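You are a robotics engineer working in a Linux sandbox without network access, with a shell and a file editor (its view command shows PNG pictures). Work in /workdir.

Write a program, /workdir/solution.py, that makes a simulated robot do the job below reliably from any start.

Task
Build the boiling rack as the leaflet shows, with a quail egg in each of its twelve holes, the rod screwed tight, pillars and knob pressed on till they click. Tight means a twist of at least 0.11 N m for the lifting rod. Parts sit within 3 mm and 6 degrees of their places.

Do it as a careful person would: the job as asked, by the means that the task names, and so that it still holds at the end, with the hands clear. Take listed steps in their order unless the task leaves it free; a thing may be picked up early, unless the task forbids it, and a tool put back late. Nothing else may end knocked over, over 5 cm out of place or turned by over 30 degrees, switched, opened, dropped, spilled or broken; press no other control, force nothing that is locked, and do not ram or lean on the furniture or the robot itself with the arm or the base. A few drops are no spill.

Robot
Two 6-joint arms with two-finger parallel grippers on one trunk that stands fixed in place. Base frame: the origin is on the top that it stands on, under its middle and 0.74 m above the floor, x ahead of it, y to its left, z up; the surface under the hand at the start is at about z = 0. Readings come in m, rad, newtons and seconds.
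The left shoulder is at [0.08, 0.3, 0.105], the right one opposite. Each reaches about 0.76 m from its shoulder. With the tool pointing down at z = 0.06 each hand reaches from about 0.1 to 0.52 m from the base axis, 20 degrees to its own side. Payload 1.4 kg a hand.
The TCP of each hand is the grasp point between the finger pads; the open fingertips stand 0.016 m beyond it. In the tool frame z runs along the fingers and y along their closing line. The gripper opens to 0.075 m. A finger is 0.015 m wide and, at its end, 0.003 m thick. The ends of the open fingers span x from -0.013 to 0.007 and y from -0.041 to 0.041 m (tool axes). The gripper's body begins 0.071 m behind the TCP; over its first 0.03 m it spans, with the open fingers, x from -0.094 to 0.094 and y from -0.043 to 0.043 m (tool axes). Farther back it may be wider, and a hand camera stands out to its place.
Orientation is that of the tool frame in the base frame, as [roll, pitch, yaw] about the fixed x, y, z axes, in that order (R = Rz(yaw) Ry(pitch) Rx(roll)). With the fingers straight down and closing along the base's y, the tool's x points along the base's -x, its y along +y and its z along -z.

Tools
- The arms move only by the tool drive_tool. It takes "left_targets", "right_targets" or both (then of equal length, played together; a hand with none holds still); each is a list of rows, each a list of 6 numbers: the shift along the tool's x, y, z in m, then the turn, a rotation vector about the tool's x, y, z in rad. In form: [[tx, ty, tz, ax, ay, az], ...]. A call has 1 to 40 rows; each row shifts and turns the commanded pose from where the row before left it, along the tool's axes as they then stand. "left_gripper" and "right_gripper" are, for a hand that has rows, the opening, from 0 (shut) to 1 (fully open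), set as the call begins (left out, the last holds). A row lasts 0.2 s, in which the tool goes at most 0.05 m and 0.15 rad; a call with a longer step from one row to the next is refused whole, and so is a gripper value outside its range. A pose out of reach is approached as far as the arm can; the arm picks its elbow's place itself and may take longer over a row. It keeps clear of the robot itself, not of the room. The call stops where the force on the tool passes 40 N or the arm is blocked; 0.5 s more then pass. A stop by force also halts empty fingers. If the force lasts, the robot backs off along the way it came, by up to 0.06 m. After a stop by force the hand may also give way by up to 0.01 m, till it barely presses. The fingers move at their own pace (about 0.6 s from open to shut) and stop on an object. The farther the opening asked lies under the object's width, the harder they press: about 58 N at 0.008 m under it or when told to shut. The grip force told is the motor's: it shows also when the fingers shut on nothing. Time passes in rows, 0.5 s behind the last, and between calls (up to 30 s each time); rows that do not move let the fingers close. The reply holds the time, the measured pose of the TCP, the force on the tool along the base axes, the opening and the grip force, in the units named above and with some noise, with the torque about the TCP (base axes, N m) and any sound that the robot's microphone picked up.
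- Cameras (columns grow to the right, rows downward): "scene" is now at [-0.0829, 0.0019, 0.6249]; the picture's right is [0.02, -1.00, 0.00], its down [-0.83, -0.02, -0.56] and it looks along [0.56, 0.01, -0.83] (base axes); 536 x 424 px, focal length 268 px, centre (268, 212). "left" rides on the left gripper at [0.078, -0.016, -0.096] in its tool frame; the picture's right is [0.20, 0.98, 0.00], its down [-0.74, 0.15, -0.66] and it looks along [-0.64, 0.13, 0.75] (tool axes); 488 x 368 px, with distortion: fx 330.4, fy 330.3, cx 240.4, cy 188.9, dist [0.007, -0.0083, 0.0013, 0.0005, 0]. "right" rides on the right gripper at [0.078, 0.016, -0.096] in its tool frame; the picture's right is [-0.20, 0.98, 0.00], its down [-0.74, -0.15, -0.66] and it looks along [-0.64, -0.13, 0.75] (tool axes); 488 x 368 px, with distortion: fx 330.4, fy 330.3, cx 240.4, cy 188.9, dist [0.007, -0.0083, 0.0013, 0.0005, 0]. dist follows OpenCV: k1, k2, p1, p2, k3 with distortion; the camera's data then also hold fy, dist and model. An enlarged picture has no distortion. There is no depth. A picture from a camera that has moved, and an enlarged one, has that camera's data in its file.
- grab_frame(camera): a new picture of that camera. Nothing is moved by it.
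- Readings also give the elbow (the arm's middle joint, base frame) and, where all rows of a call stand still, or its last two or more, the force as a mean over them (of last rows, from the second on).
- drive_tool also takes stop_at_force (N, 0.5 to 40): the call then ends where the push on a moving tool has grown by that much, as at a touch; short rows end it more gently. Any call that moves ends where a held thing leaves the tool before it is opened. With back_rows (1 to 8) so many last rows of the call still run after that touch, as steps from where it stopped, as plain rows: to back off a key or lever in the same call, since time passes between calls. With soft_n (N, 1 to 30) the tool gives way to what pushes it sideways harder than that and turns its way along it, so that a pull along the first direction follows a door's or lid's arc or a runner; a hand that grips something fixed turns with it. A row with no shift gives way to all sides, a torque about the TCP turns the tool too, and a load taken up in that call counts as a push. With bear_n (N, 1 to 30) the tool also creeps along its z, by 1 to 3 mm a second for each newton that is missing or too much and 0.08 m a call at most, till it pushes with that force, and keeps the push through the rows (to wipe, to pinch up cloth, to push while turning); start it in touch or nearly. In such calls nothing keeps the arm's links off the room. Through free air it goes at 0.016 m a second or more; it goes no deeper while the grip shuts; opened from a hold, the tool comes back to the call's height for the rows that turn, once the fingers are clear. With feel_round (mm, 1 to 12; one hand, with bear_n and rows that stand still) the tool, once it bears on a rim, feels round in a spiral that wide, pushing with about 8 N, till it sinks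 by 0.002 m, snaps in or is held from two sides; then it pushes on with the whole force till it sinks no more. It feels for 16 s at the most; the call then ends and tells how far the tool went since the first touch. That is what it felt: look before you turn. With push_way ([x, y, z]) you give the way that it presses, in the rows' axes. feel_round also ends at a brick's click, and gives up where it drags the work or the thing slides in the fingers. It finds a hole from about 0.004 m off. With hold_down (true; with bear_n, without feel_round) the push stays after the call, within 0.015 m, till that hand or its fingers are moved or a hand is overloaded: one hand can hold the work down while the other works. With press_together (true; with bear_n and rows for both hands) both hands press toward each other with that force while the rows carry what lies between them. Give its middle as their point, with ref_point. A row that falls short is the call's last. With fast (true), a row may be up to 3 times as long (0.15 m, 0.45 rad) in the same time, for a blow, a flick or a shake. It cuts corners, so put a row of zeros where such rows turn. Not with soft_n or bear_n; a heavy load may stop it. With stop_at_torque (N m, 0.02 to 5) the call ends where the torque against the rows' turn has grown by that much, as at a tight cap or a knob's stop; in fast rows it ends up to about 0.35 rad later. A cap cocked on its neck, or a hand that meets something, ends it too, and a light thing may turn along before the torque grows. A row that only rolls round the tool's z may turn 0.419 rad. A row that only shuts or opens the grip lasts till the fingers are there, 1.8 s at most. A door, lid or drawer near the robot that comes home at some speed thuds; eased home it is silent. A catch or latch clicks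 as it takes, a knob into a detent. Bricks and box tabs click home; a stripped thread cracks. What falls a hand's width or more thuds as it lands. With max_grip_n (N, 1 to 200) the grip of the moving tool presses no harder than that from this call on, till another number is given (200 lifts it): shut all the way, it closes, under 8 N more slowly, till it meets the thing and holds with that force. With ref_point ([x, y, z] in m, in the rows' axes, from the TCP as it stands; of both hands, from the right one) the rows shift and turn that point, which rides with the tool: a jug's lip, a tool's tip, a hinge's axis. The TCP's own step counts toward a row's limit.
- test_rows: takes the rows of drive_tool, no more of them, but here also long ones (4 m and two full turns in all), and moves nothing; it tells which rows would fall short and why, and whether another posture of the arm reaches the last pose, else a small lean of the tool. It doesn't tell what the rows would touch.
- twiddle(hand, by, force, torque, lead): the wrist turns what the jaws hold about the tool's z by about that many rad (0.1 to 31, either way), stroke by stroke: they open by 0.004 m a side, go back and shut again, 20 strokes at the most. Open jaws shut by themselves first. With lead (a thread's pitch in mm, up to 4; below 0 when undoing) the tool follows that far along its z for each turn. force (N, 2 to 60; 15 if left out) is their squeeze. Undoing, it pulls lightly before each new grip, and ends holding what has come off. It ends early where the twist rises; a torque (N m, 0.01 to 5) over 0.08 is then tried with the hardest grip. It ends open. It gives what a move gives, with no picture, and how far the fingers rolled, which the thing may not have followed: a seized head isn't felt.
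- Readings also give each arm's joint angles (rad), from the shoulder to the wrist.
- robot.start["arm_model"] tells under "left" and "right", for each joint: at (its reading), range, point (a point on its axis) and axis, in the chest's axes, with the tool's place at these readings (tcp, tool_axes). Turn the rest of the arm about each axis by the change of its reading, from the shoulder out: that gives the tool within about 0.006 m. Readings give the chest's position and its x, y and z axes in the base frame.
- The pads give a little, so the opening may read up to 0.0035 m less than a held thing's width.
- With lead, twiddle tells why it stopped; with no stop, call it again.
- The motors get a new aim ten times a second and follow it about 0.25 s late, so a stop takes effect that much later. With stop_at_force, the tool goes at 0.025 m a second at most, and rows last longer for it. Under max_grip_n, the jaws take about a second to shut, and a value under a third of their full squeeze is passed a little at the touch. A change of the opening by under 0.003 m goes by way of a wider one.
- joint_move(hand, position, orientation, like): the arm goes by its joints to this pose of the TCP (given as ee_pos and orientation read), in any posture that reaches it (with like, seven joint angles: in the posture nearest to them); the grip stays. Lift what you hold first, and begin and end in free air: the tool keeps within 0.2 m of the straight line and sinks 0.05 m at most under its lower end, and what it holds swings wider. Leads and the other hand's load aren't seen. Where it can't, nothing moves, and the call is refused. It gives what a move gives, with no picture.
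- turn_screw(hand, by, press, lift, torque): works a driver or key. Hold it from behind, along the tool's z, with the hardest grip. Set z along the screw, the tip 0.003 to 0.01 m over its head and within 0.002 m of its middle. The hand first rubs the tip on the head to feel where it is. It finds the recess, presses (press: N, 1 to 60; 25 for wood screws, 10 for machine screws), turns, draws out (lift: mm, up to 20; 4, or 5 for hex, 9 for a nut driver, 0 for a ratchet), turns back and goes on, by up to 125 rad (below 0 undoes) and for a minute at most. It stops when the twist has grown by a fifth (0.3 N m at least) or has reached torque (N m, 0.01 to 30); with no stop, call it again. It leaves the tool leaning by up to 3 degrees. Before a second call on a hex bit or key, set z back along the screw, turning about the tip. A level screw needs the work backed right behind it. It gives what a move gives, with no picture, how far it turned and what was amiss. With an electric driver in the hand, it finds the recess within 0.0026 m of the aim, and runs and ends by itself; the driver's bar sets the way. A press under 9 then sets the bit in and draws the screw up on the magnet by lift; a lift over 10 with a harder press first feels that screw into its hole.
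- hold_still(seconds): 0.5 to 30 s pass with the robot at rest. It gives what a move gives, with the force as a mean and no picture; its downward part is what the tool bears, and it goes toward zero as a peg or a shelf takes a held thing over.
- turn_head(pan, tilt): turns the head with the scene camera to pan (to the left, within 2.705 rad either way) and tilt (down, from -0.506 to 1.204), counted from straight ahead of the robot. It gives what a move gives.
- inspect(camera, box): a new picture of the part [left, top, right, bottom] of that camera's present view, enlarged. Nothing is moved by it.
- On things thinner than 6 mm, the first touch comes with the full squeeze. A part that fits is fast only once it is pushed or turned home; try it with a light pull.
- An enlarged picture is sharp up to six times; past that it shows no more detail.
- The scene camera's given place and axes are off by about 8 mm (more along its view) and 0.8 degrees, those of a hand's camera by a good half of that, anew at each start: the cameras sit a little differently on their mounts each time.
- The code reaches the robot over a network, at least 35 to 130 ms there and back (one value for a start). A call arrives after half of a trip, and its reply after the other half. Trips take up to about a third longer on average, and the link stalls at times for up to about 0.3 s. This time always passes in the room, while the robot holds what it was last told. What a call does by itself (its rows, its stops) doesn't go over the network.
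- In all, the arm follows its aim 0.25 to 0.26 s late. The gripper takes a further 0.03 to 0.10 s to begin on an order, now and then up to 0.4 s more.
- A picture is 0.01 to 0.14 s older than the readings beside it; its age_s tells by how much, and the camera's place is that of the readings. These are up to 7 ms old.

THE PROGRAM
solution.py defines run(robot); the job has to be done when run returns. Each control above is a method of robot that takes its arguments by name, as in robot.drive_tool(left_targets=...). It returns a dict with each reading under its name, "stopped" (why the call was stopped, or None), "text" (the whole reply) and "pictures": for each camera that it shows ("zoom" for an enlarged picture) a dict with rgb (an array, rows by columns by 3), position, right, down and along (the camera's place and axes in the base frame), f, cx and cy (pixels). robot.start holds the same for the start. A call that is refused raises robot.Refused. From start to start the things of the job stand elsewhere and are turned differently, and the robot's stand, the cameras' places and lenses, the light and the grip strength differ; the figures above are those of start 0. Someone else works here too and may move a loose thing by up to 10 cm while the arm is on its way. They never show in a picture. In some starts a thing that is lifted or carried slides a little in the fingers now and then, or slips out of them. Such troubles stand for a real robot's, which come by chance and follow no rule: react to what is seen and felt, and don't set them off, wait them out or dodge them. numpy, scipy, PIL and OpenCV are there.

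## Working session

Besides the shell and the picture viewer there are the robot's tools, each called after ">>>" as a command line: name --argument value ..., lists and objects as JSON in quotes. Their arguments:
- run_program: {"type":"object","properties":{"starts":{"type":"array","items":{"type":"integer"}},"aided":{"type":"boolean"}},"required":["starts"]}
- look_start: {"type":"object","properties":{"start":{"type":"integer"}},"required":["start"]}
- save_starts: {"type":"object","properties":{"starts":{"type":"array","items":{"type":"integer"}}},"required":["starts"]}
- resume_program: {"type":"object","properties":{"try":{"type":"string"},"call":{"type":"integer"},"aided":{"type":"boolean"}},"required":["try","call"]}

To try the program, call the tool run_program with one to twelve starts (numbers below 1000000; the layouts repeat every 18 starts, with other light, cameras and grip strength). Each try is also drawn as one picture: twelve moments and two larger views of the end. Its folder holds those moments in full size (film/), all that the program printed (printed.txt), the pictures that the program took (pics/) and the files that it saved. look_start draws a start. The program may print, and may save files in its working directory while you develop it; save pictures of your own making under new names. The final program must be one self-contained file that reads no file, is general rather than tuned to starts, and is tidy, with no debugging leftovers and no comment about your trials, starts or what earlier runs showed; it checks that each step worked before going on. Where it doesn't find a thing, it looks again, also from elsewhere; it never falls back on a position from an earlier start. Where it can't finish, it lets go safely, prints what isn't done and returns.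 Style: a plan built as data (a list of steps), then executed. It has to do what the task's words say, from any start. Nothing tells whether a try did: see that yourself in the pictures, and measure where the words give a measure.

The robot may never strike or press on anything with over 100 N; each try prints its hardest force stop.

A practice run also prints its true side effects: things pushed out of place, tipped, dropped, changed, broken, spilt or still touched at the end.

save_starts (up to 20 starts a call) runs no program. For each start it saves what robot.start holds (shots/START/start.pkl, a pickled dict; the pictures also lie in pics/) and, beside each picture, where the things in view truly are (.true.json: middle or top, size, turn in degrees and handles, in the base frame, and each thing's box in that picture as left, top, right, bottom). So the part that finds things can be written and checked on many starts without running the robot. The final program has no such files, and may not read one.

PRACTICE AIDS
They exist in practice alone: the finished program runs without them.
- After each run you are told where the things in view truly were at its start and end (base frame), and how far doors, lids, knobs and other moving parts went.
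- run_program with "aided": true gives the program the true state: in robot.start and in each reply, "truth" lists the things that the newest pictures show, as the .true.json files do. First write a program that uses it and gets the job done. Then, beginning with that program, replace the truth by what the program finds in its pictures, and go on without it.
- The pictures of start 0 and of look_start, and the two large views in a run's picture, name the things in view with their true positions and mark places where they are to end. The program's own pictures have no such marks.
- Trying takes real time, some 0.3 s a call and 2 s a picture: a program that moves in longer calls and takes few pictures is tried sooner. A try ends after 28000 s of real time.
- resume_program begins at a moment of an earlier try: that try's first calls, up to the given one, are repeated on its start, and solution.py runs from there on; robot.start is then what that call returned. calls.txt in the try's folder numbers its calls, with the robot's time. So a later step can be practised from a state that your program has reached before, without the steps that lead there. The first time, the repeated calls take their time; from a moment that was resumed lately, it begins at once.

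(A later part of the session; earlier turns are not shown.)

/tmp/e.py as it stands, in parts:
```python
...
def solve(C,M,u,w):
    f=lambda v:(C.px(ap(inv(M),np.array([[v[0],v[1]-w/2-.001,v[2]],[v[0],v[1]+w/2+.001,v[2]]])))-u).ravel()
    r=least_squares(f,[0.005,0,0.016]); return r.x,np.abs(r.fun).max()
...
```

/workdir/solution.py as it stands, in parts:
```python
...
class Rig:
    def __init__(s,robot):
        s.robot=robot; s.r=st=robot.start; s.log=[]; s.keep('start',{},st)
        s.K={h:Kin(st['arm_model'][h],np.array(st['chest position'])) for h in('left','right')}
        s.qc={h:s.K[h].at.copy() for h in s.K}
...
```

View /tmp/m.png

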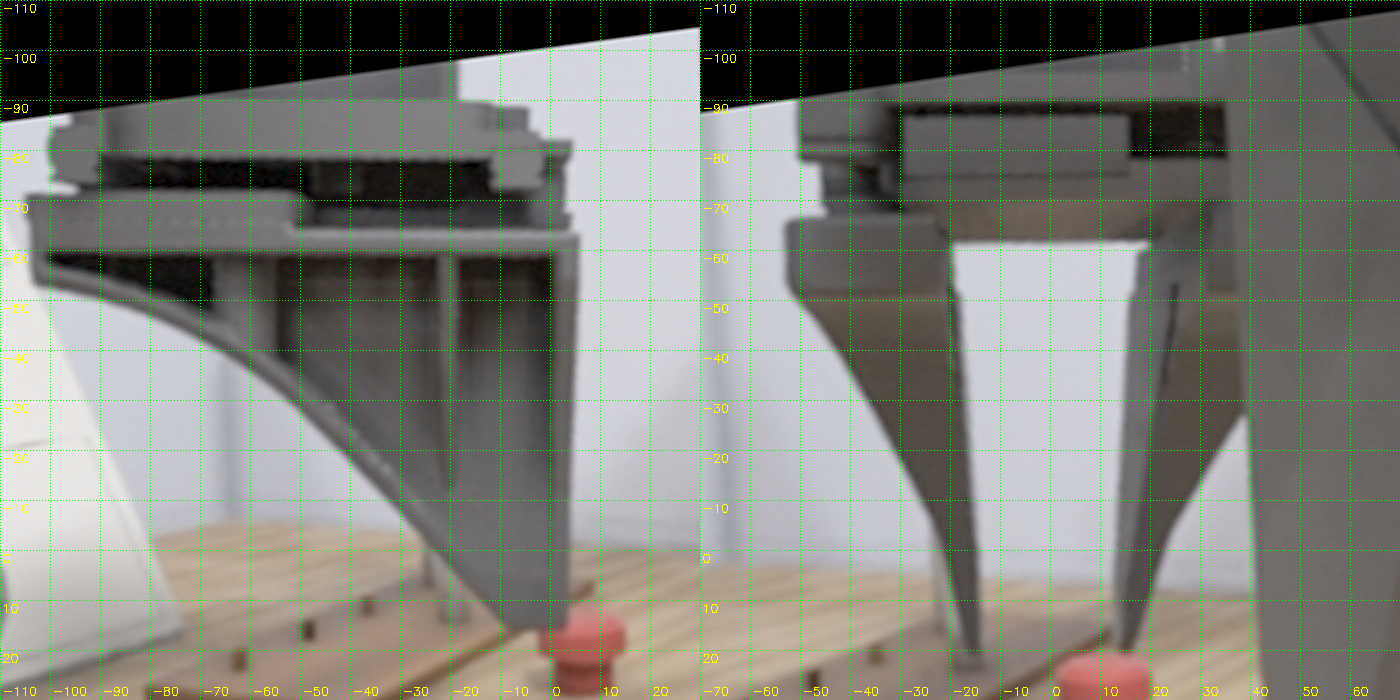

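```bash
cd /workdir
cat > src/10_geometry.py <<'EOF'
"""Builds the quail egg boiling rack: pillars, six eggs, upper tier, rod, six eggs, knob.

The hole pattern of the rack's plates serves as a gauge. It levels the head camera, calibrates both
arms, and tells where a hand is while it sets a part in. Lengths are in metres, poses are 4x4 matrices.
"""
from functools import cached_property

import cv2
import numpy as np
from numpy.linalg import inv, norm
from scipy.optimize import least_squares, linear_sum_assignment
from scipy.spatial.transform import Rotation

MM = 0.001
DEG = np.pi / 180
UP = np.array([0.0, 0.0, 1.0])


class Trouble(Exception):
    """A step did not work this time."""


# ---------------------------------------------------------------- geometry

def rot(vector):
    return cv2.Rodrigues(np.array(vector, float))[0]


def rotvec(matrix):
    return Rotation.from_matrix(matrix).as_rotvec()


def pose(shift=(0, 0, 0), turn=(0, 0, 0)):
    T = np.eye(4)
    T[:3, :3], T[:3, 3] = rot(turn), shift
    return T


def apply(T, points):
    return np.asarray(points) @ T[:3, :3].T + T[:3, 3]


def moved(T, shift=(0, 0, 0), turn=(0, 0, 0)):
    """T shifted, and turned about its own origin, along the outer frame's axes."""
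    out = T.copy()
    out[:3, :3] = rot(turn) @ T[:3, :3]
    out[:3, 3] += shift
    return out


def between(A, B):
    """The shift and turn that take pose A to pose B."""
    return np.r_[B[:3, 3] - A[:3, 3], rotvec(B[:3, :3] @ A[:3, :3].T)]


def unit(v):
    return v / np.maximum(norm(v, axis=-1, keepdims=True), 1e-12)


def ring(radius, angles, z=0.0):
    return np.stack(np.broadcast_arrays(radius * np.cos(angles), radius * np.sin(angles), z), -1)


def around(count):
    return np.arange(count) * 2 * np.pi / count


def heading(v):
    return np.arctan2(v[1], v[0])


def tilt(T):
    return np.arccos(np.clip(T[2, 2], -1, 1))


def along(origin, axis):
    """A pose at origin whose z points along axis."""
    swing = np.cross(UP, axis) + [1e-9, 0, 0]
    return pose(origin, unit(swing) * np.arctan2(norm(swing), axis[2]))


def levelled(T, z):
    return pose([T[0, 3], T[1, 3], z], UP * heading(T[:, 0]))


EOF
cat > src/20_shapes.py <<'EOF'
# ---------------------------------------------------------------- the shapes of the parts

class Turned:
    """A solid of revolution about z, given as (radius, height) corners in mm from the foot up."""

    def __init__(self, name, profile, smooth=False):
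        self.name, self.smooth = name, smooth
        self.r, self.z = np.array(profile, float).T * MM
        self.height, self.radius = self.z[-1], self.r.max()

    def radius_at(self, z):
        return np.interp(z, self.z + np.arange(len(self.z)) * 1e-9, self.r)

    def contains(self, points, margin=0.0):
        z = points[..., 2]
        return ((z > self.z[0] - margin) & (z < self.height + margin)
                & (np.hypot(points[..., 0], points[..., 1]) < self.radius_at(z) + margin))

    def edges(self, eye, step):
        """Points on the outline and on the creases as seen from eye, and the edges' directions there."""
        points, ways = [], []
        for r0, z0, r1, z1 in zip(self.r, self.z, self.r[1:], self.z[1:]):
            if z1 - z0 < 1e-6:
                continue
            cosine = (r0 + (r1 - r0) / (z1 - z0) * (eye[2] - z0)) / max(np.hypot(*eye[:2]), 1e-9)
            count = 1 if self.smooth else int((z1 - z0) / step)
            for side in (-1, 1) if abs(cosine) < 1 and count else ():
                angle = heading(eye) + side * np.arccos(cosine)
                low, high = ring(r0, angle, z0), ring(r1, angle, z1)
                points.append(low + np.outer((np.arange(count) + 0.5) / count, high - low))
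                ways.append(np.tile(unit(high - low), (count, 1)))
        for r, z in zip(self.r, self.z):
            angles = around(int(2 * np.pi * r / step) + 1)
            points.append(ring(r, angles, z))
            ways.append(ring(1, angles + np.pi / 2))
        points, ways = np.vstack(points), np.vstack(ways)
        seen = ~self.contains(sight_lines(points, eye, 0.7 * MM, 60), -0.1 * MM).any(1)
        return points[seen], ways[seen]

    @cached_property
    def cloud(self):
        levels = np.linspace(self.z[0], self.height, int((self.height - self.z[0]) / (6 * MM)) + 2)
        return np.vstack([ring(self.radius_at(z), around(10), z) for z in levels])


class Egg(Turned):
    """An egg on its blunt end: a sphere drawn out to two half ellipsoids."""

    def __init__(self, name, radius, below, above):
        self.size = np.array([radius, below, above]) * MM
        latitude = np.linspace(-np.pi / 2, np.pi / 2, 25)
        outline = self.drawn_out(np.c_[np.cos(latitude), 0 * latitude, np.sin(latitude)])
        super().__init__(name, outline[:, [0, 2]] / MM)

    def half_axes(self, sphere):
        radius, below, above = self.size
        return np.where(sphere[:, 2:] < 0, [radius, radius, below], [radius, radius, above])

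    def drawn_out(self, sphere):
        return sphere * self.half_axes(sphere) + UP * self.size[1]

    def edges(self, eye, step):
        sight = eye - UP * self.size[1]
        frame = along([0, 0, 0], unit(sight))
        sphere = apply(frame, ring(1, around(int(2 * np.pi * self.radius / step))))
        for _ in range(4):
            toward = sight / self.half_axes(sphere)
            sphere = unit(sphere - toward * ((np.sum(sphere * toward, 1) - 1) / np.sum(toward ** 2, 1))[:, None])
        points = self.drawn_out(sphere)
        return points, unit(np.roll(points, -1, 0) - np.roll(points, 1, 0))


class Plate:
    """A perforated disc of the rack, with its origin in the middle of its upper face."""
    radius, thickness = 78 * MM, 3 * MM

    def __init__(self, name, more_holes, bosses):
        self.name, self.bosses = name, bosses
        six = around(6)
        drains = np.vstack([ring(26 * MM, six + 30 * DEG), ring(69 * MM, six - 9 * DEG), ring(69 * MM, six + 9 * DEG)])
        self.holes = [(p, 10.5 * MM) for p in EGG_HOLES] + [(p, 2.75 * MM) for p in drains] + more_holes

    def contains(self, points, margin=0.0):
        z = points[..., 2]
        inside = (z < 0) & (z > -self.thickness - margin) & (norm(points[..., :2], axis=-1) < self.radius + margin)
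        for place, boss in self.bosses:
            inside |= boss.contains(points - place, margin)
        return inside

    def edges(self, eye, step):
        """Points on the rims of the holes and of the disc; seen from above, the metal lies right of each way."""
        points, ways = [], []
        for centre, radius in self.holes + [(np.zeros(3), -self.radius)]:
            angles = around(60 if radius < 0 else max(10, int(2 * np.pi * radius / max(step, 2 * MM))))
            points.append(centre + ring(radius, angles))
            ways.append(ring(1, angles + np.pi / 2))
        points, ways = np.vstack(points), np.vstack(ways)
        seen = ~self.contains(sight_lines(points, eye, 2 * MM, 25), 0.5 * MM).any(1)
        return points[seen], ways[seen]

    @cached_property
    def cloud(self):
        disc = [ring(r, around(int(r / (1.3 * MM))), z) for r in np.linspace(13 * MM, self.radius, 6)
                for z in (0, -self.thickness)]
        return np.vstack(disc + [place + boss.cloud for place, boss in self.bosses])


def sight_lines(points, eye, step, count):
    """For each point, count samples on its way toward the eye."""
    return points[:, None] + unit(eye - points)[:, None] * (np.arange(1, count + 1) * step)[:, None]


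def hand_distance(points, width, side):
    """Roughly how far points in the tool frame are from the fingers, the gripper's body and its camera."""
    x, y, z = np.moveaxis(points, -1, 0) / MM
    levels = [-70, -55, -40, -20, -5, 16]
    back = np.interp(z, levels, [-97, -97, -58, -38, -25, -4])
    inner = np.interp(z, levels, [5, 4.5, 3.5, 2.3, 1.2, 0]) + width / MM / 2
    outer = np.interp(z, levels, [30, 30, 24, 15, 9, 3]) + width / MM / 2

    def outside(*gaps):
        gaps = np.array(gaps)
        return norm(np.maximum(gaps, 0), axis=0) + np.minimum(gaps.max(0), 0)

    finger = outside(np.maximum(x - 6.5, 0.7 * (back - x)), np.maximum(inner - abs(y), abs(y) - outer),
                     abs(z + 27) - 43)
    body = outside(abs(x + 44) - 52, abs(y) - 45, abs(z + 80) - 15)
    wrist = outside(np.hypot(x + 44, y) - 40, abs(z + 150) - 55)
    bar = outside(abs(x - 30) - 55, abs(y + 10 * side) - 16, abs(z + 122) - 18)
    camera = norm([x - 87, y + 18 * side, z + 107], axis=0) - 23
    return np.min([finger, body, wrist, bar, camera], 0) * MM


EGG_HOLES = ring(48 * MM, around(6))
PEG_PLACES = ring(68 * MM, around(3) + 90 * DEG)
PEG = Turned("peg", [(3, 0), (3, 7.8), (1.8, 9)])
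STUD = Turned("stud", [(3, 0), (3, 13.8), (1.8, 15)])
HUB = Turned("hub", [(12, 0), (12, 17)])
BASE = Plate("base", [], [(place, PEG) for place in PEG_PLACES] + [(np.zeros(3), STUD)])
TIER = Plate("upper tier", [(place, 3.9 * MM) for place in PEG_PLACES], [(np.zeros(3), HUB)])
PILLAR = Turned("pillar", [(7, 0), (7, 11), (7, 47), (3, 47), (3, 54.8), (1.8, 56)])
ROD = Turned("rod", [(6, 0), (6, 18), (6, 66), (12, 66), (12, 84), (5, 84), (5, 116), (3, 116), (3, 123.8), (1.8, 125)])
KNOB = Turned("knob", [(11, 0), (11, 12), (16, 12), (16, 23), (12, 26)])
EGG = Egg("egg", 13.5, 15, 19)


EOF
cat > src/30_vision.py <<'EOF'
# ---------------------------------------------------------------- pictures

class View:
    """A picture, and the pose T of its camera in the room."""

    def __init__(self, picture, T=None):
        self.rgb = picture["rgb"]
        self.size = np.array(self.rgb.shape[1::-1])
        self.focal = np.array([picture["f"], picture.get("fy", picture["f"])])
        self.centre = np.array([picture["cx"], picture["cy"]]) - 0.5
        self.distortion = picture.get("dist", [0] * 5)
        self.told = pose(picture["position"], rotvec(np.c_[picture["right"], picture["down"], picture["along"]]))
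        self.T = self.told if T is None else T

    @property
    def eye(self):
        return self.T[:3, 3]

    def project(self, points):
        local = (np.asarray(points) - self.eye) @ self.T[:3, :3]
        x, y = np.moveaxis(np.clip(local[..., :2] / np.maximum(local[..., 2:], 1e-3), -1.5, 1.5), -1, 0)
        k1, k2, p1, p2, k3 = self.distortion
        r2 = x * x + y * y
        gain = 1 + r2 * (k1 + r2 * (k2 + r2 * k3))
        bent = [x * gain + 2 * p1 * x * y + p2 * (r2 + 2 * x * x), y * gain + p1 * (r2 + 2 * y * y) + 2 * p2 * x * y]
        return np.stack(bent, -1) * self.focal + self.centre

    def on_level(self, pixels, z):
        """Where the rays of these pixels meet the level plane at height z."""
        flat = (np.asarray(pixels) - self.centre) / self.focal
        rays = np.concatenate([flat, np.ones_like(flat[..., :1])], -1) @ self.T[:3, :3].T
        return self.eye + rays * (z - self.eye[2]) / np.minimum(rays[..., 2:], -1e-3)

    def shows(self, pixels, border=3):
        return np.all((pixels > border) & (pixels < self.size - 1 - border), -1)

    def scale(self, point):
        """Pixels a metre at this point."""
        return self.focal[0] / max((point - self.eye) @ self.T[:3, 2], 1e-3)

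    @cached_property
    def smooth(self):
        return cv2.GaussianBlur(self.rgb.astype(np.float32), (0, 0), 0.7)

    @cached_property
    def blueness(self):
        return (self.smooth[..., 2] + 2) / (self.smooth[..., 0] + 4)

    @cached_property
    def wood_blueness(self):
        wood = (self.blueness < 0.72) & (self.smooth[..., 0] > 50) & (self.smooth[..., 0] < 245)
        return float(np.median(self.blueness[wood])) if wood.sum() > 500 else 0.48

    @cached_property
    def greyness(self):
        """Near zero on wood in any light, high on metal."""
        return self.smooth[..., 2] - self.wood_blueness * self.smooth[..., 0]

    @cached_property
    def edge_maps(self):
        """For eight directions: how clearly each pixel lies on a sharp edge across that direction."""
        fine = np.log(self.smooth + 25)
        fine -= cv2.GaussianBlur(fine, (0, 0), 2.5)
        gx, gy = cv2.Sobel(fine, -1, 1, 0) / 8, cv2.Sobel(fine, -1, 0, 1) / 8
        across = np.array([norm(gx * np.float32(np.cos(a)) + gy * np.float32(np.sin(a)), axis=-1)
                           for a in around(16)[:8]])
        lengthwise = np.roll(across, 4, 0)
        return (across - lengthwise) / (across + lengthwise + 0.02)


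def sample(image, pixels):
    pixels = np.asarray(pixels, np.float32)
    grid = pixels.reshape(-1, pixels.shape[-2], 2)
    found = cv2.remap(image, grid[..., 0], grid[..., 1], cv2.INTER_CUBIC, borderMode=cv2.BORDER_REPLICATE)
    return found.reshape(pixels.shape[:-1] + image.shape[2:])


class Outline:
    """The edges of a shape that a view shows, given things that may hide them."""

    def __init__(self, view, shape, T, covers=(), spacing=3):
        self.view, self.shape = view, shape
        points, ways = shape.edges(apply(inv(T), view.eye), max(spacing / view.scale(T[:3, 3]), 0.5 * MM))
        seen = view.shows(view.project(apply(T, points)))
        lines = sight_lines(apply(T, points), view.eye, 2 * MM, 110) if covers else None
        for cover in covers:
            seen[seen] &= ~cover(lines[seen]).any(1)
        self.points, self.ways = points[seen], ways[seen]

    def pixels(self, T):
        return self.view.project(apply(T, self.points))

    def normals(self, T):
        way = unit(self.view.project(apply(T, self.points + 1e-4 * self.ways)) - self.pixels(T))
        return np.c_[-way[:, 1], way[:, 0]]

    def directions(self, T):
        return np.round(heading(self.normals(T).T) / np.pi * 8).astype(int) % 8

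    def score(self, T, shifts):
        """How well the picture's edges agree with the outline, for each of these shifts of the shape."""
        middle = apply(T, self.points.mean(0))
        offsets = self.view.project(middle + shifts) - self.view.project(middle)
        at = np.clip(np.round(self.pixels(T) + offsets[:, None]).astype(int), 0, self.view.size - 1)
        return self.view.edge_maps[self.directions(T), at[..., 1], at[..., 0]].mean(1)

    def search(self, T, reach):
        """The picture's edge next to each point: its pixel, the normal and a weight."""
        pixels, normals = self.pixels(T), self.normals(T)
        steps = np.arange(-reach - 1, reach + 1.01, 0.5)
        line = pixels[:, None] + steps[:, None] * normals[:, None]
        if isinstance(self.shape, Plate):
            profile = sample(self.view.greyness, line)
            slope = (profile[:, 2:] - profile[:, :-2]) / 8
        else:
            aside = (normals[:, ::-1] * [1, -1])[:, None]
            profile = sum(sample(self.view.smooth, line + k * aside) for k in (-1, 0, 1)) / 3
            slope = norm(profile[:, 2:] - profile[:, :-2], axis=-1) / 8
        steps = steps[2:-2]
        before, here, after = slope[:, :-2], slope[:, 1:-1], slope[:, 2:]
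        peaks = np.where((here >= before) & (here >= after) & (here > 0.25), here, 0)
        best = np.arange(len(pixels)), np.argmax(np.sqrt(peaks) * (1 - 0.6 * (steps / reach) ** 2), 1)
        bend = np.minimum(before[best] - 2 * here[best] + after[best], -1e-6)
        offset = steps[best[1]] + 0.25 * np.clip((before[best] - after[best]) / bend, -1, 1)
        return pixels + normals * offset[:, None], normals, np.minimum(peaks[best], 1)


class Fit:
    """Lays a shape's edges on those of one or more views.

    slack gives how far the pose may lie from the expected one: three shifts and three turns, in the
    room's axes. T is the fitted pose, share the part of the edges that was found, count their number.
    """

    def __init__(self, views, shape, T, slack, covers=(), reach=2 * MM, expected=None):
        self.T, self.share, self.count = T, 0.0, 0
        self.outlines = [o for o in (Outline(v, shape, T, covers) for v in views) if len(o.points) > 8]
        if not self.outlines:
            return
        expected = T if expected is None else expected
        prior = np.r_[1 / np.maximum(slack, 1e-6) ** 2, 30]
        swell = 0.0
        for part in (1, 0.7, 0.45, 0.25, 0, 0):
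            reaches = [max(2, round(part * reach * o.view.scale(self.T[:3, 3]))) for o in self.outlines]
            found = [o.search(self.T, r) for o, r in zip(self.outlines, reaches)]
            targets, normals, strength = (np.concatenate(each) for each in zip(*found))
            width = np.repeat(reaches, [len(o.points) for o in self.outlines]) / 4
            for _ in range(4):
                error = np.sum((targets - self.pixels(self.T)) * normals, 1) - swell
                slopes = np.c_[self.slopes(normals), np.full(len(error), float(isinstance(shape, Plate)))]
                weight = strength / (1 + (error / width) ** 2) ** 2
                self.information = slopes.T @ (slopes * weight[:, None]) + np.diag(prior)
                pull = slopes.T @ (weight * error) - prior * np.r_[between(expected, self.T), swell]
                step = np.linalg.solve(self.information, pull)
                self.T, swell = moved(self.T, step[:3], step[3:6]), swell + step[6]
        self.matched = (strength > 0) & (abs(error) < 0.8)
        self.count, self.share = int(self.matched.sum()), float(self.matched.mean())

    def pixels(self, T):
        return np.vstack([outline.pixels(T) for outline in self.outlines])

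    def slopes(self, normals):
        here = self.pixels(self.T)
        return np.transpose([np.sum((self.pixels(moved(self.T, d[:3], d[3:])) - here) * normals, 1) / 1e-5
                             for d in np.eye(6) * 1e-5])


def slack(across=0.0, up=0.0, tip=0.0, spin=0.0):
    return np.array([across, across, up, tip, tip, spin])


def grid(span, step, first=(1, 0, 0), second=(0, 1, 0)):
    ticks = np.arange(-round(span / step), round(span / step) + 1) * step
    return (ticks[None, :, None] * np.array(first) + ticks[:, None, None] * np.array(second))


def best_shift(views, shape, T, shifts, covers=()):
    """The pose, among these shifts of T, at which the shape's outline agrees best with the views."""
    shifts = shifts.reshape(-1, 3)
    outlines = [o for o in (Outline(v, shape, T, covers) for v in views) if len(o.points) > 8]
    if not outlines:
        return T
    return moved(T, shifts[np.argmax(sum(o.score(T, shifts) for o in outlines))])


def plate_guesses(view, T, span, scales=(1.0,), count=1):
    """Poses within span of T, in its plane, at which the view shows a disc with six egg holes."""
    cell, half = 2 * MM, 50
    plan = sample(np.sqrt(np.maximum(view.greyness, 0) + 10), view.project(apply(T, grid(span + half * cell, cell))))

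    def band(image):
        return cv2.GaussianBlur(image, (0, 0), 1) - cv2.GaussianBlur(image, (0, 0), 4)

    plan, found = band(plan), []
    for scale in scales:
        for angle in np.arange(-30, 30, 5) * DEG:
            cells = apply(pose(turn=-UP * angle), grid(half * cell, cell)) / scale
            metal = (norm(cells, axis=-1) < Plate.radius) & (norm(cells[:, :, None] - EGG_HOLES, axis=-1).min(-1) > 10.5 * MM)
            match = cv2.matchTemplate(plan, band(metal.astype(np.float32)), cv2.TM_CCORR_NORMED)
            for _ in range(count):
                _, value, _, at = cv2.minMaxLoc(match)
                cv2.circle(match, at, half, 0, -1)
                guess = T @ pose([*(np.array(at) - len(match) // 2) * cell, 0], UP * angle)
                guess[:3, 3] = view.eye + (guess[:3, 3] - view.eye) / scale
                found.append((value, guess))
    return distinct(found, 0.1)[:count]


def distinct(scored, gap):
    """Of (score, pose) pairs, the poses from the best down that keep this gap from every better one."""
    kept = []
    for _, T in sorted(scored, key=lambda pair: -pair[0]):
        if all(norm(T[:3, 3] - other[:3, 3]) > gap for other in kept):
            kept.append(T)
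    return kept


EOF
cat > tools/dev.py <<'EOF'
import sys,glob,pickle,os
import numpy as np, cv2
_src=''.join(open(f).read() for f in sorted(glob.glob('/workdir/src/[0-9]*.py')))
open('/tmp/sol_all.py','w').write(_src)
exec(compile(_src,'/tmp/sol_all.py','exec'))
np.set_printoptions(suppress=True,precision=3,linewidth=200)
def load(run):
    L=pickle.load(open(f'/workdir/runs/{run}/log.pkl','rb'))
    fs=[f for f in sorted(glob.glob(f'/workdir/runs/{run}/pics/*.png'),key=lambda f:int(os.path.basename(f).split('_')[0])) if not os.path.basename(f).startswith('000')]
    out=[];last=L[0][2]
    for name,k,r,*_ in L[1:]:
        if 'left_ee_pos' in r: last=r
        for c,p in r['pictures'].items():
            p=dict(p); p['file']=fs[len(out)]; p['rgb']=cv2.imread(p['file'])[:,:,::-1].copy(); p['cam']=k['camera']; p['zoom']=c=='zoom'; p['read']=last; p['truth']=r.get('truth'); p['name']=os.path.basename(p['file'])[:-4]
            out.append(p)
    return L,out
def draw(fit,size=420,pad=14):
    ims=[];i=0
    for o in fit.outlines:
        u=o.pixels(fit.T); m=fit.matched[i:i+len(u)]; i+=len(u)
        c=(u.min(0)+u.max(0))/2; h=(u.max(0)-u.min(0)).max()/2+pad; s=size/2/h
        im=cv2.warpAffine(o.view.rgb,np.array([[s,0,size/2-s*c[0]],[0,s,size/2-s*c[1]]]),(size,size),flags=cv2.INTER_CUBIC)
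        for p,ok in zip((u-c)*s+size/2,m): cv2.circle(im,tuple(np.round(p*8).astype(int)),6,(0,255,0) if ok else (255,0,255),-1,cv2.LINE_AA,3)
        ims.append(im)
    return ims
def sheet(ims,cols,fn='/tmp/m.png'):
    h=max(i.shape[0] for i in ims);w=max(i.shape[1] for i in ims); W=np.zeros((h*((len(ims)+cols-1)//cols),w*cols,3),np.uint8)
    for k,im in enumerate(ims): W[k//cols*h:k//cols*h+im.shape[0],k%cols*w:k%cols*w+im.shape[1]]=im
    cv2.imwrite(fn,W[:,:,::-1])
EOF
cat > /tmp/f.py <<'EOF'
import sys; sys.path.insert(0,'tools')
from dev import *
ims=[]
L,P=load('005_start0'); V={p['name']:View(p) for p in P}; print(list(V))
free=slack(0.02,0.02,0.06,0.1)
for nm,sh,X in (('003_right',PILLAR,[0.273,-0.235,0]),('008_zoom',ROD,[0.423,-0.262,0.008]),('011_zoom',KNOB,[0.554,-0.224,0]),('025_zoom',EGG,[0.187,-0.101,0.006])):
    v=V[nm]; T=best_shift([v],sh,pose(X),grid(0.025,0.0004,v.T[:3,0],v.T[:3,1]))
    vs=[v,V['004_zoom']] if sh is PILLAR else [v]
    f=Fit(vs,sh,T,free); f=Fit(vs,sh,f.T,free,reach=MM); print(nm,f.share,f.T[:3,3],tilt(f.T)/DEG); ims+=draw(f,400)
v=V['014_right']; T=plate_guesses(v,pose([0.277,0.055,0.016],UP*-95*DEG),0.04,(0.8,0.9,1,1.1,1.2))[0]
f=Fit([v],BASE,T,free,reach=4*MM); f=Fit([v,V['017_zoom'],V['016_zoom']],BASE,f.T,free); print(f.share)
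for sh,nm,pl in ((PEG,'016_zoom',PEG_PLACES[2]),(STUD,'015_zoom',[0,0,0])): ims+=draw(Fit([V[nm]],sh,f.T@pose(pl),slack()),400)
v=V['021_left']; T=plate_guesses(v,pose([0.396,0.265,0.003],UP*102*DEG),0.04,(0.8,0.9,1,1.1,1.2))[0]
f=Fit([v],TIER,T,free,reach=4*MM); f=Fit([v,V['022_zoom']],TIER,f.T,free); print(f.share); ims+=draw(Fit([V['022_zoom']],HUB,f.T,slack()),400)
sheet(ims,4)
EOF
python3 /tmp/f.py
```

```text
['003_right', '004_zoom', '007_right', '008_zoom', '010_right', '011_zoom', '014_right', '015_zoom', '016_zoom', '017_zoom', '021_left', '022_zoom', '024_left', '025_zoom']
003_right 0.7325102880658436 [ 0.275 -0.229  0.006] 3.191299565749244
008_zoom 0.5363636363636364 [ 0.428 -0.263  0.016] 2.049577057240951
011_zoom 0.7238658777120316 [ 0.561 -0.225  0.012] 2.6092338697024786
025_zoom 0.38461538461538464 [ 0.194 -0.102  0.015] 1.400233895607326
0.9521472392638037
0.9985994397759104
```

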